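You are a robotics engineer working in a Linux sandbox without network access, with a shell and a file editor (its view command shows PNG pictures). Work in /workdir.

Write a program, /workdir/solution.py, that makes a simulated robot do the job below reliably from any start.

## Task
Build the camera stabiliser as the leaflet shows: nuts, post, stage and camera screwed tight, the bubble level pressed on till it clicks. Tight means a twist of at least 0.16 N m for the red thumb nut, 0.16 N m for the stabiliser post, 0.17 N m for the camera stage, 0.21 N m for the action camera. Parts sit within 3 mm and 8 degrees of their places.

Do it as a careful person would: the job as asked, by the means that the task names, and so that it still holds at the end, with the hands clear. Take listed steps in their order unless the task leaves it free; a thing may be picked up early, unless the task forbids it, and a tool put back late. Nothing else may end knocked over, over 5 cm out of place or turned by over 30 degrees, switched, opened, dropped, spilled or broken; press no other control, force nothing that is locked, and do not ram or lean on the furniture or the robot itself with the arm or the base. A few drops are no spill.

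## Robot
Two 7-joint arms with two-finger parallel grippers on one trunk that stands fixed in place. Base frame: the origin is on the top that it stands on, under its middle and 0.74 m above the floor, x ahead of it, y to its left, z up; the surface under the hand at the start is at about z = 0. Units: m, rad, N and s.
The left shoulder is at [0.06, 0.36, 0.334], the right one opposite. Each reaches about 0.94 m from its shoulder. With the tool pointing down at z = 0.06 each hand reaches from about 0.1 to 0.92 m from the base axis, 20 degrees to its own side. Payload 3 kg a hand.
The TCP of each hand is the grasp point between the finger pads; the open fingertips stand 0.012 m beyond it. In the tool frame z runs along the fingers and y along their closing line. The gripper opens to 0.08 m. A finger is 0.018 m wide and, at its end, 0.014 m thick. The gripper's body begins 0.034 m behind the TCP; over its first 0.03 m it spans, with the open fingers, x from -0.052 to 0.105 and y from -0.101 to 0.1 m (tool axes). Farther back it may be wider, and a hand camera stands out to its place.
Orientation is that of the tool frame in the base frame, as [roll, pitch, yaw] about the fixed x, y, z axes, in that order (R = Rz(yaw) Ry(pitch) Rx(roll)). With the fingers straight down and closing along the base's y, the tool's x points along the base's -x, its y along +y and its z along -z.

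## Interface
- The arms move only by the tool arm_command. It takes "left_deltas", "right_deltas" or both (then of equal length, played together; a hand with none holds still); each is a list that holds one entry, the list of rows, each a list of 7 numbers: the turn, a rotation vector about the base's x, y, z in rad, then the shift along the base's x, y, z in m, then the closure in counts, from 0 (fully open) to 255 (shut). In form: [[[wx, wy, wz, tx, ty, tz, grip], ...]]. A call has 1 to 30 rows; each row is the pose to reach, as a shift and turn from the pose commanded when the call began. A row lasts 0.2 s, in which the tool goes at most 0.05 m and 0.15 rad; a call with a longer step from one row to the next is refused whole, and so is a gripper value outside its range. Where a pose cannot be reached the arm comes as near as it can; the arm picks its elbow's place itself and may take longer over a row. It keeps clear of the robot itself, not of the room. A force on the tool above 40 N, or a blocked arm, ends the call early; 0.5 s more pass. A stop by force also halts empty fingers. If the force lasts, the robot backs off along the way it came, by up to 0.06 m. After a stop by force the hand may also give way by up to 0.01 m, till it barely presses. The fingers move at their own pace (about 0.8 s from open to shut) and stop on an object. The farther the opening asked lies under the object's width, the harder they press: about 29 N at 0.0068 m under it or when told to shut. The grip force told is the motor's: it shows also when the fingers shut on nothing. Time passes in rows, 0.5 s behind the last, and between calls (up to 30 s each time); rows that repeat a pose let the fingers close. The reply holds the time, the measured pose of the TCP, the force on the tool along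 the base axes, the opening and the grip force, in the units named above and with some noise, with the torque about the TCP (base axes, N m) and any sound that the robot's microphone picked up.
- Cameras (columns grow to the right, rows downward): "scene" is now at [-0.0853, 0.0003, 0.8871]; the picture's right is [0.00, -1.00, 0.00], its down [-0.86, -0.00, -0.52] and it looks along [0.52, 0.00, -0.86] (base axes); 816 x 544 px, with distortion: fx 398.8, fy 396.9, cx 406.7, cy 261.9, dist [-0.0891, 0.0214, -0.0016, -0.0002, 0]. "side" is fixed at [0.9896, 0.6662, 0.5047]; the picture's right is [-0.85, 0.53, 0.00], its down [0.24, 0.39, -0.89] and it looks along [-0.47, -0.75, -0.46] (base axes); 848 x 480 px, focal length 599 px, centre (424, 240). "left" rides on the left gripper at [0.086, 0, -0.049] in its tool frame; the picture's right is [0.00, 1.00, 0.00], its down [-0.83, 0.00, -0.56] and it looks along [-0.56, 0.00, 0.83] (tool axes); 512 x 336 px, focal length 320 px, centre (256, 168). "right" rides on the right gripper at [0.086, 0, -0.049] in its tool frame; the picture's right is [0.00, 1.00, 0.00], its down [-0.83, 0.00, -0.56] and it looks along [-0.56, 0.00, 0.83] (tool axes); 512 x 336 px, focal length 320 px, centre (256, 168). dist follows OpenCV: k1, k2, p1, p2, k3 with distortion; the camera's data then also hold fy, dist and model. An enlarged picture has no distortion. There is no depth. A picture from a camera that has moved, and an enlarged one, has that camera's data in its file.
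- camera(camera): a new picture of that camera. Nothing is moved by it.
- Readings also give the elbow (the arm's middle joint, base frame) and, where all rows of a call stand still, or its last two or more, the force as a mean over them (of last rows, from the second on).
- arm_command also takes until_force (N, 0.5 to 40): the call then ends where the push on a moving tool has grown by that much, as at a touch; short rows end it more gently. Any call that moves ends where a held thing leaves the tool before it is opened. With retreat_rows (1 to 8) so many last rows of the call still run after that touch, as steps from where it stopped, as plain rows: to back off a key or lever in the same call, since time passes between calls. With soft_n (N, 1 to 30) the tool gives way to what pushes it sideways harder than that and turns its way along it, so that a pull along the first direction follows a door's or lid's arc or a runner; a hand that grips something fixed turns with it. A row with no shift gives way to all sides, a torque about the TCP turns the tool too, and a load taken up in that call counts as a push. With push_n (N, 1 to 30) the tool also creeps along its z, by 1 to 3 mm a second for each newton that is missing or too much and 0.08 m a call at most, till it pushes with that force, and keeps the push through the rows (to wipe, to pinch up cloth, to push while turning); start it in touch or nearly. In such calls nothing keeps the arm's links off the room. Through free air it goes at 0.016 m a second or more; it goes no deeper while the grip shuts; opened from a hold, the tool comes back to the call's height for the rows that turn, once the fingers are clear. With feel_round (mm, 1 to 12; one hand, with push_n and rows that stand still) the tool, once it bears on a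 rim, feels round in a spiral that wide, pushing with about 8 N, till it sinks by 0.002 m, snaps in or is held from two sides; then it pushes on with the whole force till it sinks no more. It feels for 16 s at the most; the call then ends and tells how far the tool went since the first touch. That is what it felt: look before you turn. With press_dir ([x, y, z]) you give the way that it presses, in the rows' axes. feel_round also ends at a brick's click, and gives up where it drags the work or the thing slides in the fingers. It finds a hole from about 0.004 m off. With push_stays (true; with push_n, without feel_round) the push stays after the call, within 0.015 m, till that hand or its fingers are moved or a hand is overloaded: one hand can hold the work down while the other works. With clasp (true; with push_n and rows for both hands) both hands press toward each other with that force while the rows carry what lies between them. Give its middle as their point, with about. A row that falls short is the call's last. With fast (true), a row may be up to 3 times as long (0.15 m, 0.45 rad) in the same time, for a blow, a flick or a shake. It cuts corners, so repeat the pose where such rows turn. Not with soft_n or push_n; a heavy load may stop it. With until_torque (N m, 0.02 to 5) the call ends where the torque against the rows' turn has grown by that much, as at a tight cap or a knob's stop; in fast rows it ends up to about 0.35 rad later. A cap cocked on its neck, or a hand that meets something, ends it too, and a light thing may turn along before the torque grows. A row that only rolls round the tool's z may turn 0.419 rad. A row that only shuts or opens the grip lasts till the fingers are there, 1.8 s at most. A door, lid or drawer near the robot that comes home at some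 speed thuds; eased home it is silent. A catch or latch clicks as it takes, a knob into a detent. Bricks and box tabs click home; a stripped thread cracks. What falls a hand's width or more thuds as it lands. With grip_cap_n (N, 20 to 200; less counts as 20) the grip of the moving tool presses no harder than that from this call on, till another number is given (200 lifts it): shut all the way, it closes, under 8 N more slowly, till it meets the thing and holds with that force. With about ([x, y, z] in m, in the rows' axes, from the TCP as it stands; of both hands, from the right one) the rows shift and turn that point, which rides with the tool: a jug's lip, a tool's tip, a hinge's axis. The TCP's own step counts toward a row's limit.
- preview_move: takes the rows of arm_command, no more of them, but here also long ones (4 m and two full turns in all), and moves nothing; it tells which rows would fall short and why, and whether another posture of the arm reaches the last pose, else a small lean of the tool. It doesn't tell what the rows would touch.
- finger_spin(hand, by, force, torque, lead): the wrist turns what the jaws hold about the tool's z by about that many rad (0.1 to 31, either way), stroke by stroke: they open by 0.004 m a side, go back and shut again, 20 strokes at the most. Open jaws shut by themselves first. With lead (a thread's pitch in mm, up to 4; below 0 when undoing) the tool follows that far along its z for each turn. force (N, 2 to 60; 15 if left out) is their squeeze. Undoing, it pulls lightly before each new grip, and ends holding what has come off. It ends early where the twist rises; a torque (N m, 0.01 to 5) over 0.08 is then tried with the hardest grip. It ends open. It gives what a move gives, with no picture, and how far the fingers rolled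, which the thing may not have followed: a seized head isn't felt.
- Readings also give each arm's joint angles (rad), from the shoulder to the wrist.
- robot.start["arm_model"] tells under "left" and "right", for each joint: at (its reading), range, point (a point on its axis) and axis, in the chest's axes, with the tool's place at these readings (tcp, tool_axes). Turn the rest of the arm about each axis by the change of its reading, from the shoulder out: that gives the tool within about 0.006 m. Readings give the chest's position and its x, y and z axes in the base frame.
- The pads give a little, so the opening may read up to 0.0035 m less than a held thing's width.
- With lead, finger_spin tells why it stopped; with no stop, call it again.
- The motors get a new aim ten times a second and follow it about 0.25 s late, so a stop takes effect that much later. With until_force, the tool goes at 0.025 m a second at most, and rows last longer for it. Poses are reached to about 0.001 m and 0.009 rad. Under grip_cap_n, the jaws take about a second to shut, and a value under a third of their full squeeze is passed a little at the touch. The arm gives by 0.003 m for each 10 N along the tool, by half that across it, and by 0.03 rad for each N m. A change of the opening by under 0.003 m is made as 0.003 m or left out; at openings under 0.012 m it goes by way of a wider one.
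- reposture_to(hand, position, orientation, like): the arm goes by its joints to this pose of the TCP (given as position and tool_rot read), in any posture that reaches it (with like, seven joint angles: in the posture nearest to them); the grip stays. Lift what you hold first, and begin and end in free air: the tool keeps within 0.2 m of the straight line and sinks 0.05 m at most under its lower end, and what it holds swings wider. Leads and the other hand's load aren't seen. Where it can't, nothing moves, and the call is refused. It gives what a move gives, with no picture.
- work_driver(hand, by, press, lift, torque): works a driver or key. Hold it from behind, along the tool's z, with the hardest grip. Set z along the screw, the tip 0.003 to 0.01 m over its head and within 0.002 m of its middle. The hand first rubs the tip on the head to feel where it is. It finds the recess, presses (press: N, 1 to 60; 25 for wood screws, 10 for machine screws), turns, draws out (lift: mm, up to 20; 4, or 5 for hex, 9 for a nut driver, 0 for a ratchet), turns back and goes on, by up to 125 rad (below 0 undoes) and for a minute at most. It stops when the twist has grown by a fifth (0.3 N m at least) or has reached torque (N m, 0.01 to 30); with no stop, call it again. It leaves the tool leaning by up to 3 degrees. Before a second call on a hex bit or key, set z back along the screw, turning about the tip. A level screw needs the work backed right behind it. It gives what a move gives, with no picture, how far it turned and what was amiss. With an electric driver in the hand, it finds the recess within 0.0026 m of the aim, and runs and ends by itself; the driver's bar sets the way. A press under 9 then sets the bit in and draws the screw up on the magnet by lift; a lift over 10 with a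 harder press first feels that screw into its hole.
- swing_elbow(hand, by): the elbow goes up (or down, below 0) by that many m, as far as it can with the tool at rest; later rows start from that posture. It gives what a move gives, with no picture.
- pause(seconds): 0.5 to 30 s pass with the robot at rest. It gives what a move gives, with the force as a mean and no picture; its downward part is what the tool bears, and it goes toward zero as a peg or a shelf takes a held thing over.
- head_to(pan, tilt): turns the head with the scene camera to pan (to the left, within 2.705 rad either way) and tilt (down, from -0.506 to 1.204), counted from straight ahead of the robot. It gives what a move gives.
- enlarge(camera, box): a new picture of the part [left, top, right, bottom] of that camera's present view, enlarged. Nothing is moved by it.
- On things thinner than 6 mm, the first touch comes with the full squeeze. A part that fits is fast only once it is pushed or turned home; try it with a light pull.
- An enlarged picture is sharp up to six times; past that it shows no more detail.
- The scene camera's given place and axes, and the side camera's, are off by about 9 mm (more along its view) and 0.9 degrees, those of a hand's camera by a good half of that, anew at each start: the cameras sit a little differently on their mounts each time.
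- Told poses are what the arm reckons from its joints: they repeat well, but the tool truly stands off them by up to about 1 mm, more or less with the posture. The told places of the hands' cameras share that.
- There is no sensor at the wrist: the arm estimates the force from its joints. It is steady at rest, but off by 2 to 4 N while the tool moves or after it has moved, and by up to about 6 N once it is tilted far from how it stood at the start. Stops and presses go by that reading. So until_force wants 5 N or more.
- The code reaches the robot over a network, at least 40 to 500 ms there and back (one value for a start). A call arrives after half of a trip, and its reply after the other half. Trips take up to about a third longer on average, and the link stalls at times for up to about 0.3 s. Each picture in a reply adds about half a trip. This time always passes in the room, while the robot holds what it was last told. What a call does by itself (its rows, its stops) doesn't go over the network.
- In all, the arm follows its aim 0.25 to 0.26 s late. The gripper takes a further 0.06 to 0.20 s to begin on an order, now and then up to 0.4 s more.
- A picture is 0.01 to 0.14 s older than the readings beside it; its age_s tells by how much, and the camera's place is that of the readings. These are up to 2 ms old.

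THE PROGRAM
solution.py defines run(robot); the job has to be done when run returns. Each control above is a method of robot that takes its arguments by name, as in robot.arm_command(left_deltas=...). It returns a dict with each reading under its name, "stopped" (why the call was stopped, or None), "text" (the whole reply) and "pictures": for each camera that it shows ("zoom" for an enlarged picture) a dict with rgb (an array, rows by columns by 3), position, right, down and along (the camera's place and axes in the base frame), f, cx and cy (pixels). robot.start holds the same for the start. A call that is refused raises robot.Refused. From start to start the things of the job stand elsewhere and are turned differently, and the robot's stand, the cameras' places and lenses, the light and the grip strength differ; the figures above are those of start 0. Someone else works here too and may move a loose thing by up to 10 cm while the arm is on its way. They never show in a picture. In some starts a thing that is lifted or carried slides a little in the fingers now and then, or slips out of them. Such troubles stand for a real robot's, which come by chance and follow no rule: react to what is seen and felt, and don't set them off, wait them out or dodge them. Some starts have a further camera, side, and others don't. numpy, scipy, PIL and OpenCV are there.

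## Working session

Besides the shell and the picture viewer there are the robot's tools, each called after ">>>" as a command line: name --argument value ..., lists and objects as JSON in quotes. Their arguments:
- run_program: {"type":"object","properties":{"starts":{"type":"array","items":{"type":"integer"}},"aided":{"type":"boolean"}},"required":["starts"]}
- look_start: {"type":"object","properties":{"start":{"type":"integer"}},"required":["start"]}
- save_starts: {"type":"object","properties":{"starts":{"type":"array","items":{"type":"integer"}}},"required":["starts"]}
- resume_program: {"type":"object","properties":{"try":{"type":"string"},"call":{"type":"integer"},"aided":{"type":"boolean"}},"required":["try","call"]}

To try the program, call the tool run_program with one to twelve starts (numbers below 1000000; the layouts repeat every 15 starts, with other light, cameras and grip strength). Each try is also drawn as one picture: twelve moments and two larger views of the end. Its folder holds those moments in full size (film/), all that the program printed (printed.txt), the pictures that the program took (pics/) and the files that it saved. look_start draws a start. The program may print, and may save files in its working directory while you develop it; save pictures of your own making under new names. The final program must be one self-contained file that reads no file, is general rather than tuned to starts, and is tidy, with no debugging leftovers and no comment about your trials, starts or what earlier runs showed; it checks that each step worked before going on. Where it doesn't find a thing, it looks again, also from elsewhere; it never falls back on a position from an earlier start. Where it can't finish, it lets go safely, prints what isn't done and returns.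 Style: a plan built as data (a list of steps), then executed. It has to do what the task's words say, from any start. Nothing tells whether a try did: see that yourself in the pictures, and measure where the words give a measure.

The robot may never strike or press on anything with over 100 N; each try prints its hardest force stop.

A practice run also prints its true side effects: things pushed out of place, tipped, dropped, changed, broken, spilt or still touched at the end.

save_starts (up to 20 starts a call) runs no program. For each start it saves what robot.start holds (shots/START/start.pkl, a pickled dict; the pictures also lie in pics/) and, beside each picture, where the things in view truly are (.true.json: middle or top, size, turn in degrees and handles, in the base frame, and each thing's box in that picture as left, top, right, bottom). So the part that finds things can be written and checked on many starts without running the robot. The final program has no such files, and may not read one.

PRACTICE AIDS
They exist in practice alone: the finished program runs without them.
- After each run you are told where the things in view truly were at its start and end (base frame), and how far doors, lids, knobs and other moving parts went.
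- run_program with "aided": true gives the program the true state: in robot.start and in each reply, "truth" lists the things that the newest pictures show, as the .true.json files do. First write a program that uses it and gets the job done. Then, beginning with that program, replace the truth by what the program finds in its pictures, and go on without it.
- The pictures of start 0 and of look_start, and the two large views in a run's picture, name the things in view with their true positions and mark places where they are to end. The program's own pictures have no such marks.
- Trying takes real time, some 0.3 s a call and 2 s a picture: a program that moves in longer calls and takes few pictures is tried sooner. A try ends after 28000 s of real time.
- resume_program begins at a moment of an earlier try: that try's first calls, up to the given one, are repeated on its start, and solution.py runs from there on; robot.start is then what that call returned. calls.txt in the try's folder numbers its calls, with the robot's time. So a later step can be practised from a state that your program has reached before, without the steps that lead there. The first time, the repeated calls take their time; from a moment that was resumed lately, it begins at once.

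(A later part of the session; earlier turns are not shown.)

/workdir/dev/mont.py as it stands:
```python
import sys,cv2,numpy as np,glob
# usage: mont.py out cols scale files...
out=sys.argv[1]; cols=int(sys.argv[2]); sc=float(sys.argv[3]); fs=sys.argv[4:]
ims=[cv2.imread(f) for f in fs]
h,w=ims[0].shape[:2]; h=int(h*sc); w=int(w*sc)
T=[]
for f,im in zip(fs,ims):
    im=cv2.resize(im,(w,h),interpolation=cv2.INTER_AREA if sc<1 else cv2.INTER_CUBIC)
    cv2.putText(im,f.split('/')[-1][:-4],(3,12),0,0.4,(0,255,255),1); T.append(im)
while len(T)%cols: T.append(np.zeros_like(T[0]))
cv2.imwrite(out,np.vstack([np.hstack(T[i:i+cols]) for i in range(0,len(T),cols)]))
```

```bash
cd /workdir; cat dev/dry.py dev/off.py; ls shots | tr '\n' ' '; ls start0/pics; ls runs/018_start17/pics | wc -l; df -h . | tail -1
```

```text
exec(open('/workdir/dev/off.py').read())
import traceback
def fit(*a,**k): return Pose()
def likeness(*a,**k): return .5
def slide(view,t,*a): t.score=1-abs(t.pose.p[2])*.1-abs(wrapped(t.pose.yaw-(J.pending or t).pose.yaw))*.01
class V:
    def in_sight(s,p,o): return np.ones(len(p),bool)
def snap(s,p):
    v=V(); v.tool=s.pose; v.pose=s.pose@s.lens; v.eye=v.pose.p; return v
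Arm.snap=snap
def examine(s,arm,t):
    f=s.look(arm,around(t.centre,.12),.17+1.5*t.kind.radius,t); s.look(arm,around(t.centre,.03),.13+1.5*t.kind.radius,t,f)
    if t.pose.tilt<4*DEG: t.pose=t.pose.turned(swing(t.pose.axis,Z),t.centre)
    t.pose=t.pose.shifted(-Z*s.bench.height_over_ground(t.kind,t.pose)*(t.pose.p[2]<.05))
Eyes.examine=examine; Eyes.calibrate=lambda s,a:None
def survey(s):
    for a in s.arms: a.park()
Eyes.survey=survey; Eyes.search=lambda s,k:None
OUT=[]
def note(*a): OUT.append(' '.join(map(str,a)))
_g=Job.grip
def grip(s,arm,t,g,c):
    s.robot.width=g.width-.001; s.robot.rolled=0; note(arm.side[0]+':%s@%d,%d/t%.0f lean%.0f m%.0f'%(t.kind.name.split()[-1][:4],*t.centre[:2]*1000,t.pose.tilt/DEG,angle_between(g.pose.axis,-Z)/DEG,g.margin*1000)) if VERB or t.pose.tilt>.9 or g.margin<.01 or t.kind is HANDLE else 0
    return _g(s,arm,t,g,c)
Job.grip=grip
_l=Job.lay_down
def lay_down(s,arm):
    _l(s,arm); t=s.bench.loose[-1]; note('-> %d,%d/t%.0f'%(*t.centre[:2]*1000,t.pose.tilt/DEG))
Job.lay_down=lay_down
_t=Job.thread_on
def thread_on(s,arm,st):
    if st.kind is HANDLE: note('[handle yaw %.0f tool %s]'%(wrapped(arm.load.moved(arm.pose).pose.yaw-s.bench.foot.pose.yaw)/DEG,arm.pose.axis.round(1)))
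    return _t(s,arm,st)
Job.thread_on=thread_on
def reply(a,stopped=None):
    return {a.side+'_position':a.true.p,a.side+'_tool_rot':Rotation.from_matrix(a.true.R).as_euler('xyz'),a.side+'_joint angles':a.tq,a.side+'_finger_gap':a.tgap,a.side+'_wrist_force':[0]*3,a.side+'_ft_torque':[0]*3,'text':'click','stopped':stopped}
def arm_command(s,**k):
    a=next(a for a in J.arms if a.side+'_deltas' in k); base=a.true; stopped=None
    for r in k[a.side+'_deltas'][0]:
        p=Pose(base.p+r[3:6],turn(r[:3])@base.R); roll=lean_and_roll(a.true,p)[1]
        if 'until_torque' in k:
            s.rolled+=roll
            if s.rolled>J.to_do[0].turns*2*np.pi>0: stopped='torque'; break
        a.tq=ik(a,a.tq,p); a.true=p; a.low=min(a.low,a.chain.forward(a.tq)[1][3][2])
        if ((a.tq<a.chain.range[:,0])|(a.tq>a.chain.range[:,1])).any() and not OUT[-1].startswith('LIMIT'): note('LIMIT',a.tq.round(1),p.p.round(2))
        a.tgap=s.width if r[6]==255 else .08*(1-r[6]/255)
    return reply(a,stopped)
def reposture_to(s,hand,**k):
    a=next(a for a in J.arms if a.side==hand); a.tq=ik(a,np.array(REST_POSTURE)*([1]*7 if hand=='right' else [-1,1,-1,1,-1,1,-1]),a.berth); a.true=a.berth; return reply(a)
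Fake.arm_command=arm_command; Fake.reposture_to=reposture_to
VERB='-v' in sys.argv
print_=print
def print(*a): note('!!',*a)
def start(f):
    global J
    J=load(f); OUT.clear(); note(f.split('/')[1])
    for a in J.arms: a.tgap=.08; a.low=1; a.read(J.robot.reposture_to(hand=a.side))
    return J
if __name__=='__main__' and not globals().get('LIB'):
  for f in [a for a in sys.argv[1:] if a[0]!='-']:
    start(f); t0=time.time()
    try: J.carry_out()
    except Exception: note(traceback.format_exc())
    print_(*OUT,'| left',len(J.to_do),'elbow %.2f %.2f'%tuple(a.low for a in J.arms),'cpu %.0f'%(time.time()-t0),flush=True)
exec(open('/workdir/dev/load.py').read())
KINDS={k.name:k for k in (*PARTS,FOOT,PEG,PIN,MAT,LEAFLET)}
class Fake:
    class Refused(Exception): pass
def ik(arm,q,pose,n=30):
    q=np.array(q,float)
    for p in line(arm.chain.forward(q)[0],pose,.02,.05):
        for _ in range(3):
            tool,points,axes=arm.chain.forward(q); J=np.vstack([np.cross(axes,tool.p-points).T,axes.T])
            q=q+J.T@np.linalg.solve(J@J.T+1e-6*np.eye(6),np.r_[p.p-tool.p,turn_vector(p.R@tool.R.T)])
    return q
def at_berth(a):
    a.q=ik(a,REST_POSTURE,a.berth); a.pose=a.aim=a.berth; a.gap=.08
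def load(f):
    st=eval(open(f).read()); r=Fake(); r.start=st['start']
    for p in r.start['pictures'].values(): p['rgb']=np.zeros(p['rgb'],'u1')
    job=Job(r,PLAN); b=job.bench; T=lambda ts:[Thing(KINDS[n],Pose(p,R),s) for n,p,R,s in ts]
    b.mat,=T(st['mat']); b.fixtures,b.built,b.loose=T(st['fixtures']),T(st['built']),T(st['loose']); job.to_do=job.to_do[-st['left']:]
    for a in job.arms: at_berth(a)
    return job
0 1 10 11 12 13 14 2 3 4 5 6 7 8 9 000_left.json
000_left.png
000_right.json
000_right.png
000_scene.json
000_scene.png
000_side.json
000_side.png
332
/dev/vda        252G  2.3G   79G   3% /
```

```bash
cd /workdir; sed -n 905,1062p runs/018_start17/log.txt | cut -c1-230 | grep -v "counterweight\|thumb nut"; python dev/mont.py tmp/m.png 3 1 runs/018_start17/v0615_122* runs/018_start17/v0643_129* runs/018_start17/v0610_121* runs/018_start17/v0601_11*  runs/018_start17/v0580_113*
```

```text
  578 1065.3  > sight left  gimbal handle
  579 1067.6   . l  n7 g0 p [440.3  35.5 332.1] yaw -29.9 tilt 0.2 F [2.5, -0.8, -0.5] T [0.18, 0.06, -0.04] gap 80.0 gf 0 el 0.66 q  
  580 1067.6   work [61 15 12 55 38 42 39 60 48 48 14]
  580 1067.6   height 2.7 gimbal handle [496.7   1.  150.7] yaw 87.6 tilt 0.0 s0.30 | err [1.7 2.9 4.7] true yaw 82.0 tilt 4 foot stabiliser foot [496.7   0.7  12. ] yaw 88.4 tilt 0.0 s0.00 | err [-0.3 -0.3 -0.1] true yaw 89.0 til
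  580 1067.6  === STEP 14 put on the collar wall 2472
  580 1067.6  > fetch 
  580 1067.6   > examine left top collar
  581 1074.0    . l  n11 g0 p [622.4  52.6 126.3] yaw -89.8 tilt 0.1 F [1.9, -0.2, -0.1] T [-0.02, -0.09, 0.21] gap 80.0 gf 0 el 0.56 q [ 0.2  0.6  0.3  1.9 -0.3  0.8 -0.9] 
  583 1081.2    . l  n29 g0 p [620.6  49.8  90.6] yaw 89.9 tilt 15.1 F [-0.4, -0.4, 0.9] T [0.01, -0.26, 0.04] gap 80.0 gf 0 el 0.55 q [0.5 0.6 0.  1.9 0.5 0.5 1.7] 
  584 1081.2    top collar [620.7  30.4  12. ] yaw -0.6 tilt 0.0 s0.65 | err [ 0.7 -0.6 -0.5] true yaw 68.0 tilt 0
  584 1081.2   > restage left top collar
  584 1081.2    > grip left top collar  
  585 1091.6     . l  n30 g127 p [629.4  33.  161.1] yaw -124.2 tilt 7.6 F [-1.2, -1.5, -0.7] T [0.09, -0.27, 0.03] gap 40.0 gf 0 el 0.55 q [ 0.1  0.6  0.5  1.7 -0.2  1.  -1.5] 
  586 1094.9     . l  n13 g127 p [631.5  27.1  80.4] yaw 164.5 tilt 10.2 F [2.5, -0.2, 2.0] T [0.06, 0.07, -0.02] gap 40.0 gf 0 el 0.48 q [ 0.   0.9  0.6  1.6 -0.5  1.1 -2.6] 
  587 1094.9     likeness grip 0.81 top collar [620.1  30.3  12.1] yaw -0.6 tilt 0.0 s0.65 | err [ 0.1 -0.7 -0.4] true yaw 68.0 tilt 0
  588 1096.0     . l  n1 g127 p [629.2  27.1  71.2] yaw 164.5 tilt 10.1 F [1.8, -0.9, 1.2] T [0.28, 0.13, 0.04] gap 40.0 gf 0 el 0.48 q  
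  589 1098.5     . l  n5 g127 _force=8 p [622.4  29.9  27.3] yaw 164.5 tilt 10.1 F [1.0, -0.5, 1.8] T [0.05, -0.04, 0.12] gap 40.0 gf 0 el 0.46 q  
  590 1099.8     . l  n1 g255 p [622.4  30.   27.4] yaw 164.5 tilt 10.1 F [1.1, -0.4, 1.7] T [0.06, -0.04, 0.12] gap 24.8 gf 44 el 0.46 q  
  590 1099.8     grasp [622.3  30.   26.9] yaw -15.6 tilt 170.0 gap 40 margin 18 cost 0.37 load [ 0.4  0.  15.5] yaw -15.2 tilt 169.9
  591 1101.2    . l  n3 g255 p [621.7  29.6  46.6] yaw 164.5 tilt 10.2 F [2.3, 0.0, 0.5] T [0.04, -0.06, -0.1] gap 24.8 gf 44 el 0.47 q  
  592 1102.2    . l  n2 g255 p [622.1  29.7  81.6] yaw 164.5 tilt 10.2 F [2.1, 0.2, -1.2] T [-0.01, 0.03, -0.23] gap 24.8 gf 44 el 0.49 q  
  593 1102.2    likeness measure_load 0.29 top collar [620.4  28.9  67.7] yaw -0.6 tilt 0.9 s0.65 | err [ 0.3 -1.   1.2] true yaw 68.0 tilt 0
  593 1102.2    > lay_down left
  594 1106.0     . l  n14 g255 p [564.5 307.4  62.5] yaw 164.3 tilt 10.8 F [-0.6, -0.2, 1.3] T [0.27, -0.17, 0.01] gap 24.8 gf 44 el 0.57 q [-0.5  0.5  0.6  2.2 -0.5  0.8 -2.9] 
  595 1108.2     . l  n4 g255 _force=8 p [565.  307.6  27.4] yaw 164.4 tilt 10.8 F [-0.3, 0.5, 1.0] T [-0.12, -0.3, 0.21] gap 24.8 gf 44 el 0.55 q  
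  596 1109.2     . l  n1 g137 p [564.9 307.5  27.4] yaw 164.4 tilt 10.8 F [-0.4, 0.6, 1.0] T [-0.13, -0.32, 0.21] gap 36.8 gf 0 el 0.55 q  
  597 1110.5     . l  n3 g137 p [574.6 304.9  81.4] yaw 164.4 tilt 10.8 F [0.3, -0.6, -0.4] T [0.28, -0.18, -0.17] gap 36.8 gf 0 el 0.57 q  
  597 1110.5   > examine left top collar
  598 1116.7    . l  n26 g0 p [540.9 310.1 126.9] yaw 0.3 tilt 0.1 F [1.3, -1.6, 0.2] T [0.1, -0.12, -0.01] gap 79.6 gf 0 el 0.63 q [-0.1  0.2  0.2  2.5 -0.1  0.5  0.2] 
  600 1120.6    . l  n13 g0 p [562.5 308.   93.3] yaw 89.9 tilt 0.0 F [0.7, -1.6, 0.9] T [0.2, -0.06, 0.25] gap 79.6 gf 0 el 0.61 q [ 0.2  0.3 -0.1  2.4  0.   0.5  1.6] 
  601 1120.6    top collar [562.5 307.6  12. ] yaw 0.4 tilt 0.0 s0.69 | err [ 0.5 -0.4 -0.5] true yaw 68.0 tilt 0
  601 1120.6   > grip left top collar  
  602 1123.0    . l  n3 g127 p [563.  307.5  81.1] yaw 105.6 tilt 0.0 F [1.2, -1.7, 0.4] T [-0.05, 0.03, 0.31] gap 39.6 gf 0 el 0.60 q  
  603 1123.0    likeness grip 0.67 top collar [562.3 308.   12.1] yaw 0.4 tilt 0.0 s0.69 | err [ 0.3  0.  -0.4] true yaw 68.0 tilt 0
  604 1124.2    . l  n1 g127 p [562.5 307.7  71. ] yaw 105.5 tilt 0.1 F [1.7, -1.5, 0.9] T [0.18, 0.03, 0.03] gap 39.6 gf 0 el 0.60 q  
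  605 1126.6    . l  n5 g127 _force=8 p [562.6 307.9  26.6] yaw 105.5 tilt 0.1 F [0.6, 0.0, 1.9] T [0.09, -0.23, 0.16] gap 39.6 gf 0 el 0.57 q  
  606 1127.7    . l  n1 g255 p [562.6 308.   26.4] yaw 105.5 tilt 0.0 F [0.9, -0.6, 1.5] T [0.03, -0.13, -0.14] gap 24.1 gf 44 el 0.57 q  
  606 1127.7    grasp [562.5 307.6  26. ] yaw -74.6 tilt 180.0 gap 40 margin 18 cost 0.26 load [-0.1  0.  14.3] yaw -74.9 tilt 180.0
  607 1129.2   . l  n3 g255 p [562.5 307.9  45.8] yaw 105.5 tilt 0.0 F [-0.2, 0.2, -0.2] T [0.02, -0.22, -0.11] gap 24.1 gf 44 el 0.58 q  
  608 1130.3   . l  n2 g255 p [561.9 308.1  81.1] yaw 105.5 tilt 0.0 F [-0.2, -0.4, -0.9] T [-0.08, -0.27, 0.03] gap 24.1 gf 44 el 0.60 q  
  609 1133.6  . l  n13 g255 p [497.1   0.4 233.1] yaw 13.6 tilt 0.1 F [0.9, -0.1, 0.4] T [0.04, 0.0, -0.06] gap 24.1 gf 44 el 0.63 q [ 0.5  0.2  0.2  2.1 -0.1  0.8  1. ] 
  609 1133.6  > thread_on left 
  609 1133.6   > line_up left 
  610 1133.6    likeness measure_load 0.81 top collar [497.6   0.1 220.7] yaw -91.5 tilt 0.3 s0.69 | err [0.6 0.1 2.2] true yaw -24.0 tilt 0
  610 1133.6    work [ 2  0  0  4  0  2  0 34  0 21  1 19]
  610 1133.6    tip [498.4   0.7 189. ] home [497.9   1.1 180.7] yaw -166.4 tilt 179.7 load [-0.4 -0.6 12.7] yaw -74.9 tilt 179.7 foot [498.9   0.7  12. ] yaw 89.6 tilt 0.0
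  611 1135.5   . l  n3 g255 p [498.3   0.9 205. ] yaw 13.7 tilt 0.1 F [-0.7, -0.3, 2.2] T [0.09, -0.19, 0.08] gap 24.1 gf 44 el 0.62 q  
  612 1136.9   . l  n4 g255 p [498.1   1.2 205. ] yaw 13.7 tilt 0.1 F [-0.3, -1.1, 2.5] T [0.27, -0.08, 0.2] gap 24.1 gf 44 el 0.62 q  
  613 1138.5   . l  n5 g255 _force=8 p [498.2   0.9 192.2] yaw 13.7 tilt 0.1 F [0.8, -1.3, 2.3] T [0.15, -0.19, 0.17] gap 24.0 gf 44 el 0.62 q  stopped in row 5: F was asked; the commanded pose now lies on the row's line, as far a
  614 1140.0   . l  n4 g255 p [497.8   1.2 232.5] yaw 13.6 tilt 0.2 F [1.2, -0.9, 0.4] T [-0.02, -0.07, -0.07] gap 24.0 gf 44 el 0.63 q  
  614 1140.0   > line_up left 
  615 1140.0    likeness measure_load 0.83 top collar [497.4   0.8 219.8] yaw -91.4 tilt 3.2 s0.69 | err [-0.3 -0.1  1.3] true yaw -24.0 tilt 3
  615 1140.0    work [ 0  0  0  2  0  0  0 16  0 16  0 19]
  615 1140.0    FAILED the work is not where it was
  615 1140.0   FAILED the work is not where it was
  615 1140.0  > free_hands
  616 1141.5   . l  n1 g255 p [497.3   1.3 239.6] yaw 13.7 tilt 0.1 F [1.5, -0.3, 0.3] T [0.12, 0.01, -0.1] gap 24.0 gf 44 el 0.63 q  
  616 1141.5   > lay_down left
  617 1144.4    . l  n11 g255 p [562.1 309.3  61.5] yaw 13.6 tilt 3.5 F [0.5, -0.8, 0.2] T [0.01, -0.16, 0.08] gap 24.0 gf 44 el 0.60 q [ 0.1  0.4 -0.   2.4 -0.1  0.3  0.4] 
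  618 1146.4    . l  n4 g255 _force=8 p [562.4 309.7  26.6] yaw 13.6 tilt 3.5 F [0.6, -1.2, 1.9] T [0.16, -0.12, 0.08] gap 24.0 gf 45 el 0.58 q  
  619 1147.9    . l  n1 g140 p [561.7 309.6  26.5] yaw 13.6 tilt 3.5 F [0.7, -1.3, 1.1] T [0.16, -0.06, -0.1] gap 36.0 gf 0 el 0.58 q  
  620 1149.3    . l  n3 g140 p [558.6 308.7  80.9] yaw 13.6 tilt 3.5 F [2.4, -0.4, -1.3] T [0.0, 0.18, -0.06] gap 36.0 gf 0 el 0.61 q  
  620 1149.3  > survey
  621 1151.1   . l  n5 g140 p [558.1 309.2 280.4] yaw 13.6 tilt 3.5 F [0.3, 0.4, 0.9] T [0.02, -0.07, 0.06] gap 36.0 gf 0 el 0.66 q  
  622 1152.5   . l  n3 g140 p [557.5 309.4 380.7] yaw 13.6 tilt 3.5 F [-0.4, -1.2, -0.3] T [0.16, -0.1, 0.06] gap 36.0 gf 0 el 0.66 q  
  623 1154.1   . l repo n1 g0 p [359.5 620.7 360. ] yaw 34.5 tilt 0.3 F [1.0, -1.6, 0.7] T [0.19, -0.09, -0.01] gap 36.0 gf 0 el 0.65 q  
  625 1154.1   work [32 12 10 36 23 29 31 37 21 46  6 26]
  625 1154.1   mat [506.1   0.4   0. ] yaw 90.0 tilt 0.0 s0.51
  625 1154.1   leaflet [269.3   3.3   0.1] yaw 90.5 tilt 0.0 s0.61
  625 1154.1   wooden peg [419.6 275.7  12. ] yaw -1.8 tilt 0.0 s0.52
  625 1154.1   pin that the post stood on [410.5 198.9  12. ] yaw -1.2 tilt 0.0 s0.00
  625 1154.1   stabiliser foot [498.8   0.9  12. ] yaw 90.1 tilt 0.0 s0.00
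  625 1154.1   stabiliser post [498.8   0.9  24. ] yaw 90.1 tilt 0.0 s0.55 | err [ 1.8 -0.1 -0.5] true yaw -108.0 tilt 0
  625 1154.1   bearing ring [498.8   0.9 140. ] yaw 90.1 tilt 0.0 s0.69 | err [ 1.8 -0.1  1. ] true yaw -87.0 tilt 0
  625 1154.1   gimbal handle [498.8   0.9 148. ] yaw 89.3 tilt 0.0 s0.30 | err [3.8 3.6 2. ] true yaw 82.0 tilt 4
  625 1154.1   action camera [561.1 151.   35.7] yaw -178.5 tilt 90.3 s0.46 | err [0.1 0.1 0.3] true yaw -178.0 tilt 90
  625 1154.1   camera stage [382.4  78.4  12. ] yaw 0.2 tilt 0.0 s0.68 | err [ 0.4  0.4 -0. ] true yaw 119.0 tilt 0
  625 1154.1   bubble level [402.2  12.1  12. ] yaw -0.2 tilt 0.0 s0.54 | err [0.2 0.1 0.1] true yaw 0.0 tilt 0
  625 1154.1   top collar [563.5 311.4  12. ] yaw -0.9 tilt 0.0 s0.58 | err [ 1.5  1.4 -0.5] true yaw -24.0 tilt 0
  625 1154.1  === STEP 14 put on the collar wall 2591
  625 1154.1  > fetch 
  625 1154.1   > examine left top collar
  626 1159.2    . l  n11 g0 p [542.4 311.5 126.7] yaw -0.4 tilt 0.3 F [-0.3, 0.0, 0.8] T [0.12, -0.24, 0.15] gap 79.6 gf 0 el 0.63 q [ 0.1  0.2  0.   2.5 -0.   0.5  0.1] 
  628 1163.1    . l  n13 g0 p [565.4 307.6  93.3] yaw -90.2 tilt 0.4 F [0.1, -0.2, 0.5] T [0.09, -0.1, -0.02] gap 79.6 gf 0 el 0.61 q [-0.2  0.3  0.2  2.4 -0.2  0.5 -1.3] 
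  629 1163.1    top collar [562.9 309.2  12. ] yaw 1.9 tilt 0.0 s0.71 | err [ 0.9 -0.8 -0.5] true yaw -24.0 tilt 0
  629 1163.1   > grip left top collar  
  630 1166.0    . l  n5 g127 p [562.7 309.6  80.9] yaw -118.2 tilt 0.1 F [-0.1, -1.3, 1.6] T [0.04, -0.15, 0.05] gap 39.6 gf 0 el 0.60 q  
  631 1166.0    likeness grip 0.75 top collar [562.5 308.5  12.1] yaw 1.9 tilt 0.0 s0.71 | err [ 0.5 -1.5 -0.4] true yaw -24.0 tilt 0
  632 1167.1    . l  n1 g127 p [562.3 309.1  71.4] yaw -118.2 tilt 0.1 F [0.9, -0.1, 1.4] T [-0.09, -0.18, 0.06] gap 39.6 gf 0 el 0.60 q  
  633 1169.6    . l  n5 g127 _force=8 p [562.5 309.3  26.2] yaw -118.1 tilt 0.1 F [-1.1, -0.5, 0.8] T [0.03, -0.33, 0.27] gap 39.6 gf 0 el 0.57 q  
  634 1170.6    . l  n1 g255 p [562.5 309.2  26.3] yaw -118.1 tilt 0.1 F [-1.2, -0.5, 0.9] T [0.0, -0.35, 0.26] gap 24.9 gf 44 el 0.57 q  
  634 1170.6    grasp [562.9 309.2  26. ] yaw 61.9 tilt 180.0 gap 40 margin 18 cost 0.26 load [-0.6  0.  14.2] yaw 60.0 tilt 179.9
  635 1172.0   . l  n3 g255 p [561.7 309.2  46.3] yaw -118.1 tilt 0.1 F [0.4, -2.3, -0.9] T [0.29, -0.03, 0.02] gap 24.9 gf 44 el 0.58 q  
  636 1173.1   . l  n2 g255 p [562.6 309.3  81.3] yaw -118.1 tilt 0.2 F [0.6, -1.5, -0.2] T [-0.06, -0.17, -0.03] gap 24.9 gf 44 el 0.60 q  
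  637 1177.0  . l  n16 g255 p [497.8   0.6 233.6] yaw -15.2 tilt 0.2 F [-0.2, -0.6, -0.5] T [0.0, -0.08, 0.0] gap 24.9 gf 44 el 0.63 q [ 0.2  0.2  0.4  2.1 -0.1  0.9  0.5] 
  637 1177.0  > thread_on left 
  637 1177.0   > line_up left 
  638 1177.0    likeness measure_load 0.80 top collar [498.1   0.8 221.2] yaw 104.8 tilt 0.3 s0.71 | err [ 1.  -0.2  1.7] true yaw 79.0 tilt 0
  638 1177.0    work [ 0  0  0  0  3  0  0  0 17 15  0 22]
  638 1177.0    tip [498.3   0.3 189. ] home [498.4   0.8 180.6] yaw 164.8 tilt 179.8 load [-0.  -0.5 12.6] yaw 60.0 tilt 179.8 foot [498.9   0.1  12. ] yaw 87.3 tilt 0.0
  639 1179.0   . l  n3 g255 p [497.6   1.  204.9] yaw -15.3 tilt 0.2 F [0.3, -1.7, 1.2] T [0.06, -0.18, 0.18] gap 24.9 gf 44 el 0.62 q  
  640 1180.5   . l  n4 g255 p [498.6   1.2 205. ] yaw -15.2 tilt 0.2 F [-0.3, -1.1, 0.2] T [0.32, -0.21, 0.11] gap 24.9 gf 44 el 0.62 q  
  641 1182.2   . l  n5 g255 _force=8 p [498.8   1.1 191.9] yaw -15.2 tilt 0.2 F [-0.7, -1.3, 0.5] T [0.22, -0.27, 0.1] gap 24.8 gf 44 el 0.62 q  stopped in row 5: F was asked; the commanded pose now lies on the row's line, as far 
  642 1183.8   . l  n4 g255 p [498.7   1.3 231.9] yaw -15.2 tilt 0.2 F [0.7, 0.8, -1.4] T [-0.15, -0.17, -0.05] gap 24.8 gf 43 el 0.63 q  
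  642 1183.8   > line_up left 
  643 1183.8    likeness measure_load 0.82 top collar [498.    1.  219.4] yaw 104.7 tilt 4.7 s0.71 | err [ 0.4 -0.1  1.9] true yaw 80.0 tilt 5
  643 1183.8    work [ 0  0  0  0  0  0  0  0  0 18  1 33]
  643 1183.8    FAILED the work is not where it was
  643 1183.8   FAILED the work is not where it was
  643 1183.8  > free_hands
  644 1185.3   . l  n1 g255 p [498.6   1.2 240.2] yaw -15.2 tilt 0.2 F [0.1, -1.2, -0.9] T [0.08, -0.18, -0.16] gap 24.8 gf 44 el 0.63 q  
  644 1185.3   > lay_down left
  645 1188.2    . l  n11 g255 p [562.4 309.6  61.4] yaw -15.2 tilt 4.5 F [-1.0, 1.7, 0.2] T [-0.36, -0.28, 0.17] gap 24.8 gf 44 el 0.59 q [-0.1  0.4  0.1  2.4 -0.2  0.3 -0. ] 
  646 1190.3    . l  n4 g255 _force=8 p [562.  309.5  26.4] yaw -15.2 tilt 4.5 F [0.7, -1.9, 2.5] T [0.21, 0.0, 0.2] gap 24.8 gf 44 el 0.57 q  
  647 1191.4    . l  n1 g137 p [561.9 309.5  26.4] yaw -15.2 tilt 4.5 F [0.7, -2.0, 2.3] T [0.22, 0.01, 0.2] gap 36.8 gf 0 el 0.57 q  
  648 1192.6    . l  n3 g137 p [557.1 310.1  80.6] yaw -15.1 tilt 4.4 F [-0.1, -0.2, -0.4] T [-0.01, -0.29, 0.07] gap 36.8 gf 0 el 0.61 q  
  648 1192.6  > survey
  649 1194.5   . l  n5 g137 p [557.2 310.8 280.8] yaw -15.2 tilt 4.5 F [0.2, -1.5, 0.6] T [0.13, -0.12, -0.1] gap 36.8 gf 0 el 0.66 q  
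  650 1195.8   . l  n3 g137 p [558.  311.  380.8] yaw -15.2 tilt 4.5 F [1.1, -1.5, -1.4] T [0.28, -0.06, 0.04] gap 36.8 gf 0 el 0.66 q  
  651 1197.8   . l repo n1 g0 p [360.2 620.7 359.6] yaw 34.6 tilt 0.2 F [0.8, -0.8, 0.9] T [0.09, 0.01, 0.17] gap 36.8 gf 0 el 0.65 q  
  653 1197.8   work [22  7  2 18 20 20 18  9 15 29  6 39]
  654 1197.8   mat [506.1   0.4   0. ] yaw 90.0 tilt 0.0 s0.51
  654 1197.8   leaflet [269.3   3.3   0.1] yaw 90.5 tilt 0.0 s0.61
  654 1197.8   wooden peg [419.6 275.7  12. ] yaw -1.8 tilt 0.0 s0.52
  654 1197.8   pin that the post stood on [410.5 198.9  12. ] yaw -1.2 tilt 0.0 s0.00
  654 1197.8   stabiliser foot [497.8   1.1  12. ] yaw 88.4 tilt 0.0 s0.00
  654 1197.8   stabiliser post [497.8   1.1  24. ] yaw 88.4 tilt 0.0 s0.55 | err [ 0.8  0.1 -0.5] true yaw -108.0 tilt 0
  654 1197.8   bearing ring [497.8   1.1 140. ] yaw 88.4 tilt 0.0 s0.69 | err [0.8 0.1 1. ] true yaw -87.0 tilt 0
  654 1197.8   gimbal handle [497.8   1.1 148. ] yaw 87.6 tilt 0.0 s0.30 | err [2.8 3.1 2. ] true yaw 82.0 tilt 4
  654 1197.8   action camera [561.1 151.   35.7] yaw -178.5 tilt 90.3 s0.46 | err [0.1 0.1 0.3] true yaw -178.0 tilt 90
  654 1197.8   camera stage [382.4  78.4  12. ] yaw 0.2 tilt 0.0 s0.68 | err [ 0.4  0.4 -0. ] true yaw 119.0 tilt 0
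  654 1197.8   bubble level [402.2  12.1  12. ] yaw -0.2 tilt 0.0 s0.54 | err [0.2 0.1 0.1] true yaw 0.0 tilt 0
  654 1197.8   top collar [563.2 311.2  12. ] yaw -0.7 tilt 0.0 s0.59 | err [ 1.2  1.2 -0.5] true yaw 80.0 tilt 0
  654 1197.8  === STEP 14 put on the collar wall 2650
  654 1197.8  > fetch 
  654 1197.8   > examine left top collar
  655 1203.8    . l  n11 g0 p [541.6 311.4 127. ] yaw -0.2 tilt 0.3 F [0.5, -1.0, -0.4] T [0.09, -0.08, -0.01] gap 79.7 gf 0 el 0.63 q [ 0.1  0.2  0.   2.5 -0.   0.5  0.1] 
  657 1208.1    . l  n13 g0 p [529.6 291.  102.1] yaw -90.4 tilt 0.0 F [3.3, 0.5, 1.3] T [-0.06, 0.29, 0.08] gap 79.7 gf 0 el 0.62 q [-0.1  0.2  0.2  2.5 -0.1  0.4 -1.3] 
  658 1208.1    FAILED the two views of the top collar do not agree
  658 1208.1   FAILED the two views of the top collar do not agree
  658 1208.1  > free_hands
  659 1209.9   . l  n1 g0 p [529.5 291.4 102.1] yaw -90.2 tilt 0.1 F [3.2, 0.6, 1.2] T [-0.08, 0.28, 0.1] gap 79.7 gf 0 el 0.62 q  
```

View /workdir/tmp/m.png

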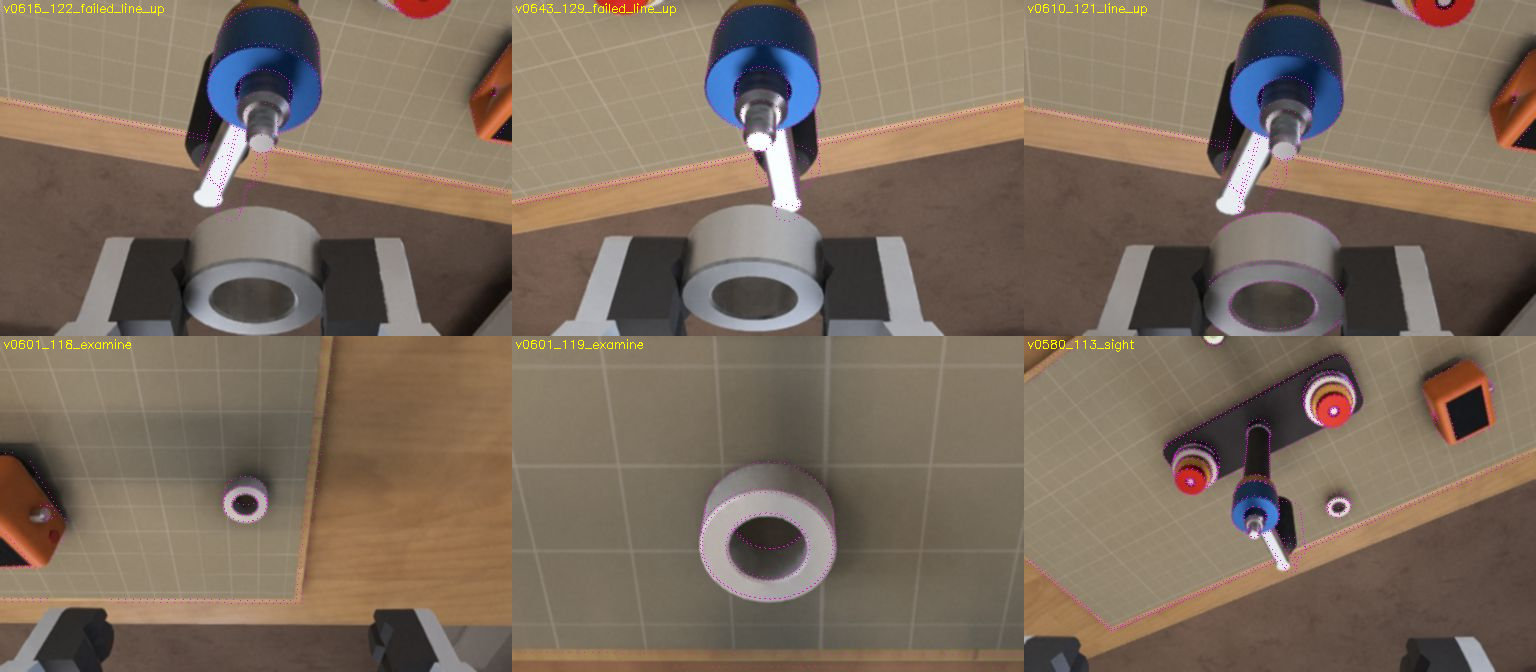

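```bash
cd /workdir; grep -h "_round" runs/01[3-8]*/log.txt | cut -c1-420; cat dev/bias.py; python dev/bias.py runs/018_start1[57] runs/018_start2[58] | cut -c1-200 | head -90
```

```text
   56  101.9   . r arm_ n3 g255 {'push_n': 8, 'feel_round': 4} p [495.5 -28.3  36.5] yaw 0.2 tilt 0.0 F [0.7, -0.2, 1.0] T [0.17, 0.01, -0.06] gap 45.5 gf 35 q  the right tool went since the first touch: [-0.0006, -0.0016, -0.024] | stopped in row 3 (right hand): it sank and bears again, or is held from two sides; the commanded pose is now the measured one
   86  158.2   . r arm_ n3 g255 {'push_n': 8, 'feel_round': 4} p [496.   69.8  37.3] yaw -14.7 tilt 0.4 F [-0.2, -2.6, 3.7] T [0.13, -0.14, 0.11] gap 45.4 gf 33 q  the right tool went since the first touch: [0.0, -0.0018, -0.0239] | stopped in row 3 (right hand): it sank and bears again, or is held from two sides; the commanded pose is now the measured one
  107  174.7   . r arm_ n3 g255 {'push_n': 8, 'feel_round': 4} p [497.8  71.5  61.1] yaw 0.5 tilt 0.5 F [-0.5, -2.3, -0.1] T [-0.01, -0.03, -0.08] gap 45.4 gf 44 q  the right tool went since the first touch: [-0.0023, 0.0005, -0.0182] | stopped in row 3 (right hand): it sank and bears again, or is held from two sides; the commanded pose is now the measured one
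  108  178.3   . r arm_ n3 g255 {'push_n': 8, 'feel_round': 4} p [495.7 -71.6  47.6] yaw -0.7 tilt 0.2 F [1.1, 0.3, -0.9] T [-0.24, 0.28, -0.2] gap 43.4 gf 28 q  the right tool went since the first touch: [-0.0017, 0.0003, -0.014] | stopped in row 3 (right hand): it sank and bears again, or is held from two sides; the commanded pose is now the measured one
  269  500.6   . r arm_ n3 g255 {'push_n': 8, 'feel_round': 4} p [493.2 -73.6  73.8] yaw -121.8 tilt 0.1 F [1.4, -0.1, -0.6] T [-0.09, 0.09, 0.06] gap 26.4 gf 30 q  the right tool went since the first touch: [-0.0005, 0.0, -0.0054] | stopped in row 3 (right hand): it sank and bears again, or is held from two sides; the commanded pose is now the measured one
 9183 9896.5   . l arm_ n3 g255 {'push_n': 8, 'feel_round': 4} p [496.2  -4.2 175.1] yaw 61.5 tilt 0.4 F [-2.2, -1.6, -1.8] T [0.27, -0.07, 0.13] gap 13.9 gf 30 q  the left tool went since the first touch: [0.0007, -0.0002, 0.0] | stopped in row 3 (left hand): it sank and bears again, or is held from two sides; the commanded pose is now the measured one
   50   93.4   . r  n3 g255 push_n=8 _round=4 p [494.7  72.4  37.1] yaw 0.5 tilt 7.8 F [-0.3, -1.0, 2.7] T [0.15, -0.14, 0.08] gap 45.2 gf 33 el 0.53 q  the right tool went since the first touch: [-0.0027, -0.0002, -0.042] | stopped in row 3: it sank and bears again, or is held from two sides; 
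  147  250.5   . r  n3 g255 push_n=8 _round=4 p [497.5 -72.6  71. ] yaw -14.8 tilt 2.2 F [-1.9, -1.0, 3.8] T [0.18, -0.14, 0.01] gap 43.6 gf 32 el 0.59 q  the right tool went since the first touch: [-0.0015, -0.0004, -0.0086] | stopped in row 3: it sank and bears again, or is held from two sides; 
  158  265.5   . r  n3 g255 push_n=8 _round=5 p [495.3 -71.3  60.8] yaw -15.0 tilt 15.7 F [-1.8, 0.4, 4.5] T [0.03, 0.07, 0.01] gap 43.6 gf 33 el 0.59 q  the right tool went since the first touch: [-0.0028, 0.0013, -0.0181] | stopped in row 3: it sank and bears again, or is held from two sides; 
  166  277.9   . r  n3 g255 push_n=8 _round=6 p [495.4 -72.5  60.4] yaw -15.1 tilt 15.8 F [-0.8, -0.7, 4.4] T [0.0, 0.0, 0.01] gap 43.6 gf 33 el 0.59 q  the right tool went since the first touch: [-0.0028, -0.0002, -0.018] | stopped in row 3: it sank and bears again, or is held from two sides; 
  200  344.6   . r  n3 g255 push_n=8 _round=4 p [489.1 -71.2  46.4] yaw 14.6 tilt 0.4 F [3.4, -8.3, 10.5] T [0.0, 0.03, 0.01] gap 43.6 gf 33 el 0.58 q  the right tool went since the first touch: [-0.0082, 0.0, -0.0009]
  154  244.4   . r  n3 g255 push_n=8 _round=4 p [494.3 -71.7  37.3] yaw -15.0 tilt 0.5 F [0.2, -1.1, 1.4] T [0.1, 0.07, 0.04] gap 43.4 gf 44 el 0.57 q  the right tool went since the first touch: [-0.003, 0.0003, -0.042] | stopped in row 3: it sank and bears again, or is held from two sides; 
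  181  287.3   . r  n3 g255 push_n=8 _round=4 p [495.5  71.5  46.5] yaw -2.7 tilt 2.1 F [-1.0, -0.4, 0.4] T [0.02, -0.04, 0.0] gap 43.5 gf 43 el 0.54 q  the right tool went since the first touch: [-0.0022, -0.0009, -0.032] | stopped in row 3: it sank and bears again, or is held from two sides; 
  209  329.6   . r  n3 g255 push_n=8 _round=4 p [496.4 -71.   47.1] yaw 15.5 tilt 0.9 F [-0.5, -1.0, 1.4] T [0.18, -0.12, 0.08] gap 45.4 gf 44 el 0.58 q  the right tool went since the first touch: [-0.0028, -0.0011, -0.0319] | stopped in row 3: it sank and bears again, or is held from two sides; 
  236  367.8   . r  n3 g255 push_n=8 _round=4 p [497.1  73.5  62.1] yaw 14.2 tilt 0.1 F [-1.7, -1.3, 1.4] T [0.16, -0.27, 0.02] gap 33.8 gf 44 el 0.54 q  the right tool went since the first touch: [-0.0025, -0.0004, -0.018] | stopped in row 3: it sank and bears again, or is held from two sides; 
  552 1020.0   . r  n3 g255 push_n=8 _round=4 p [548.6 -18.4 119.9] yaw -116.8 tilt 80.7 F [5.3, 0.5, 1.2] T [0.01, -0.05, 0.52] gap 23.8 gf 44 el 0.57 q  the right tool went since the first touch: [-0.0001, -0.0026, -0.0339] | stopped in row 3: it sank and bears again, or is held from two sides; 
   49  103.8   . r  n3 g255 push_n=8 _round=4 p [494.6  72.8  36.7] yaw -15.0 tilt 0.3 F [1.2, -0.9, -1.0] T [-0.26, 0.07, 0.11] gap 43.4 gf 31 el 0.53 q  the right tool went since the first touch: [-0.0019, 0.0004, -0.0241] | stopped in row 3: it sank and bears again, or is held from two sides; 
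   76  144.7   . r  n3 g255 push_n=8 _round=4 p [495.6 -73.4  37.2] yaw -14.9 tilt 1.2 F [1.4, 0.6, -1.4] T [-0.19, 0.03, -0.02] gap 45.6 gf 30 el 0.57 q  the right tool went since the first touch: [-0.0012, -0.0018, -0.024] | stopped in row 3: it sank and bears again, or is held from two sides; 
  387  753.3   . l  n3 g255 push_n=8 _round=4 p [498.5   3.8 180.1] yaw 61.8 tilt 1.2 F [-1.0, -0.9, 4.6] T [-0.09, 0.05, -0.21] gap 13.9 gf 30 el 0.62 q  the left tool went since the first touch: [0.0001, 0.001, -0.0014]
  400  783.4   . l  n3 g255 push_n=8 _round=5 p [495.    4.8 178.2] yaw 60.6 tilt 1.1 F [1.1, -1.7, 7.0] T [-0.31, -0.31, -0.19] gap 13.6 gf 30 el 0.62 q  the left tool went since the first touch: [-0.0043, 0.0032, -0.0016]
  413  814.8   . l  n3 g255 push_n=8 _round=6 p [495.9   0.3 169.4] yaw 60.5 tilt 0.8 F [1.3, 0.4, 0.6] T [-0.13, 0.09, -0.03] gap 13.6 gf 30 el 0.61 q  the left tool went since the first touch: [-0.0036, -0.0012, -0.0085] | stopped in row 3: it sank and bears again, or is held from two sides; 
   87  154.1   . r  n3 g255 push_n=8 _round=4 p [ 495.7 -172.2   37.3] yaw 15.0 tilt 0.5 F [0.1, 0.6, -0.8] T [-0.28, -0.15, -0.01] gap 43.6 gf 39 el 0.59 q  the right tool went since the first touch: [-0.0017, -0.0006, -0.0239] | stopped in row 3: it sank and bears again, or is held from two sides; 
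  113  195.9   . r  n3 g255 push_n=8 _round=4 p [497.  -27.4  47.1] yaw 0.4 tilt 0.2 F [-0.8, 1.0, 0.6] T [-0.14, -0.2, 0.07] gap 43.6 gf 39 el 0.57 q  the right tool went since the first touch: [-0.0024, -0.0002, -0.032] | stopped in row 3: it sank and bears again, or is held from two sides; 
  197  324.8   . r  n3 g255 push_n=8 _round=4 p [ 495.7 -173.1   57.3] yaw -14.7 tilt 1.2 F [0.0, -0.5, 0.1] T [-0.11, -0.1, 0.11] gap 33.6 gf 39 el 0.60 q  the right tool went since the first touch: [-0.0014, -0.0012, -0.0042] | stopped in row 3: it sank and bears again, or is held from two sides; 
import re,sys,numpy as np
np.set_printoptions(precision=1,suppress=True)
V=lambda s:np.array(s.split(),float)
for d in sys.argv[1:]:
    print(d); pr=None; out={}
    for l in open(d+'/log.txt'):
        m=re.search(r'> grip (\w+) (.*)',l)
        if m: side,name=m[1][0],m[2].split()[0:2]
        if ' mount [' in l: print('  ',l[13:70].strip())
        m=re.search(r'grasp .* load \[(.*?)\]',l)
        if m: pr=V(m[1])
        m=re.search(r' tip .* load \[(.*?)\]',l)
        if m and pr is not None: out.setdefault((side,' '.join(name)),[]).append(V(m[1])-pr); pr=None
    for k,v in out.items(): print('  ',*k,*v[:5])
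runs/018_start15
   mount [-5.9 -2.1 -3.7] [-0.2 -0.3 -0.1] [148.7 129.6 1
   mount [3.2 8.7 2.6] [-0.4  0.3  0.2] [133.  119.5  93.
   r large counterweight [ 1.  -0.3 -2. ] [ 1.  -0.3 -1.9] [ 2.  -0.3 -2. ] [ 1.2 -0.3 -2.2]
   l large counterweight [-0.8  1.  -1. ]
runs/018_start17
   mount [-2.1  2.6 -4.2] [ 0.3 -0.7  0.6] [150.9 134.5 1
   mount [6.2 2.1 0.1] [-0.  -0.6 -0.1] [143.6 130.  108.
   r large counterweight [ 2.3  0.4 -2.5] [ 2.2  0.3 -2.5] [ 1.1  0.4 -2.5] [ 0.6  0.3 -2.7] [ 0.   0.3 -3.7]
   r small counterweight [ 2.3  0.3 -2.5]
   l small counterweight [-0.8 -0.5 -1.3]
   r red thumb [ 3.6  0.3 -3.1] [ 2.1  0.3 -2.9]
   l stabiliser post [ 1.3 -1.4 -1.9]
   l bearing ring [-0.7 -0.6 -1.6]
   r gimbal handle [ 2.2  0.3 -2.5]
   l top collar [-0.3 -0.6 -1.6] [ 0.6 -0.5 -1.6] [ 1.2 -0.5 -1.7]
runs/018_start25
   mount [-2.7 -0.1  2.3] [-0.5  0.2 -0.2] [128.7 117.4
   mount [-4.3  2.6 -1. ] [ 0.2  0.4 -0.6] [150.8 135.7 11
   r large counterweight [ 0.3 -0.3 -0.9] [ 0.9 -0.2 -1. ] [-0.3 -0.3 -1.2] [ 1.  -0.2 -0.9]
   r small counterweight [-0.1 -0.3 -1. ] [ 0.4 -0.3 -1.1]
   r red thumb [ 1.1 -0.2 -1.5] [ 0.9 -0.2 -1.6]
   l stabiliser post [ 1.9  0.8 -1.4]
   l bearing ring [ 0.7  0.7 -1.4]
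runs/018_start28
   mount [ 0.6 -2.2 -1. ] [-0.  -0.4  0.3] [112.9 101.9
   r large counterweight [ 1.   0.  -1.6] [ 0.2  0.  -1.4] [ 0.7 -0.  -1.6] [ 1.  -0.1 -1.5]
   r small counterweight [ 0.4 -0.  -1.2] [ 0.3  0.  -1.5]
   r red thumb [ 1.5  0.  -2.2] [ 1.6  0.  -2. ]
```

```bash
cd /workdir; cat dev/load.py; ls runs/018_start17/pics | tail -22 | tr '\n' ' '; cat runs/018_start17/pics/$(ls runs/018_start17/pics | grep json | tail -1); sed -n 655,659p runs/018_start17/calls.txt | cut -c1-250; cat runs/018_start17/printed.txt | tail -5
```

```text
import glob,os,pickle,sys,time
os.environ['OMP_NUM_THREADS']=os.environ['OPENBLAS_NUM_THREADS']='1'
exec(compile(''.join(open(f).read() for f in sorted(glob.glob('/workdir/src/[a-z]_*.py'))),'/workdir/tmp/all.py','exec'))
open('/workdir/tmp/all.py','w').write(''.join(open(f).read() for f in sorted(glob.glob('/workdir/src/[a-z]_*.py'))))
np.set_printoptions(precision=3,suppress=True,linewidth=200); cv2.setNumThreads(1)
def draw(view,things,scale=1,label=True,others=()):
    im=cv2.resize(view.rgb[...,::-1].clip(0,255).astype('u1'),None,fx=scale,fy=scale,interpolation=cv2.INTER_CUBIC)
    for t in things:
        P,T=t.outline(view.eye,max(2.5*view.scale(t.centre)/scale,.5*MM)); P=P[view.in_sight(P,[o for o in (*things,*others) if o is not t])]
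        for u in (view.project(P)+.5)*scale-.5: cv2.circle(im,(int(round(u[0])),int(round(u[1]))),0,(255,0,255),-1)
        u=view.project(t.centre)*scale
        if label and abs(u).max()<1e4: cv2.putText(im,'%s %.2f'%(t.kind.name[:5],t.score),(int(u[0])+15,int(u[1])-12),0,.4,(255,255,0),1)
    return im
def tile(ims,cols):
    ims=list(ims); h=max(i.shape[0] for i in ims); w=max(i.shape[1] for i in ims)
    ims=[np.pad(i,((0,h-i.shape[0]),(0,w-i.shape[1]),(0,0))) for i in ims]
    while len(ims)%cols: ims.append(np.zeros_like(ims[0]))
    return np.vstack([np.hstack(ims[i:i+cols]) for i in range(0,len(ims),cols)])
741_zoom.json 741_zoom.png 743_zoom.json 743_zoom.png 752_zoom.json 752_zoom.png 753_zoom.json 753_zoom.png 754_zoom.json 754_zoom.png 757_zoom.json 757_zoom.png 759_zoom.json 759_zoom.png 765_zoom.json 765_zoom.png 766_zoom.json 766_zoom.png 768_zoom.json 768_zoom.png 770_zoom.json 770_zoom.png {"position": [0.5284, 0.2057, 0.1506], "right": [-1.0, -0.005, 0.0014], "down": [-0.0033, 0.8276, 0.5614], "along": [-0.0039, 0.5614, -0.8276], "f": 762.4, "cx": 281.0, "cy": 204.9, "age_s": 0.026}655 1203.8 s arm_command
656 1204.0 s enlarge
657 1208.1 s arm_command
658 1208.2 s enlarge
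659 1209.9 s arm_command
put on the collar: the two views of the top collar do not agree
put on the collar: the work is not where it was
put on the collar: the two views of the top collar do not agree
put on the collar: the two views of the top collar do not agree
left 5 t 1299.2 wall 2769
```

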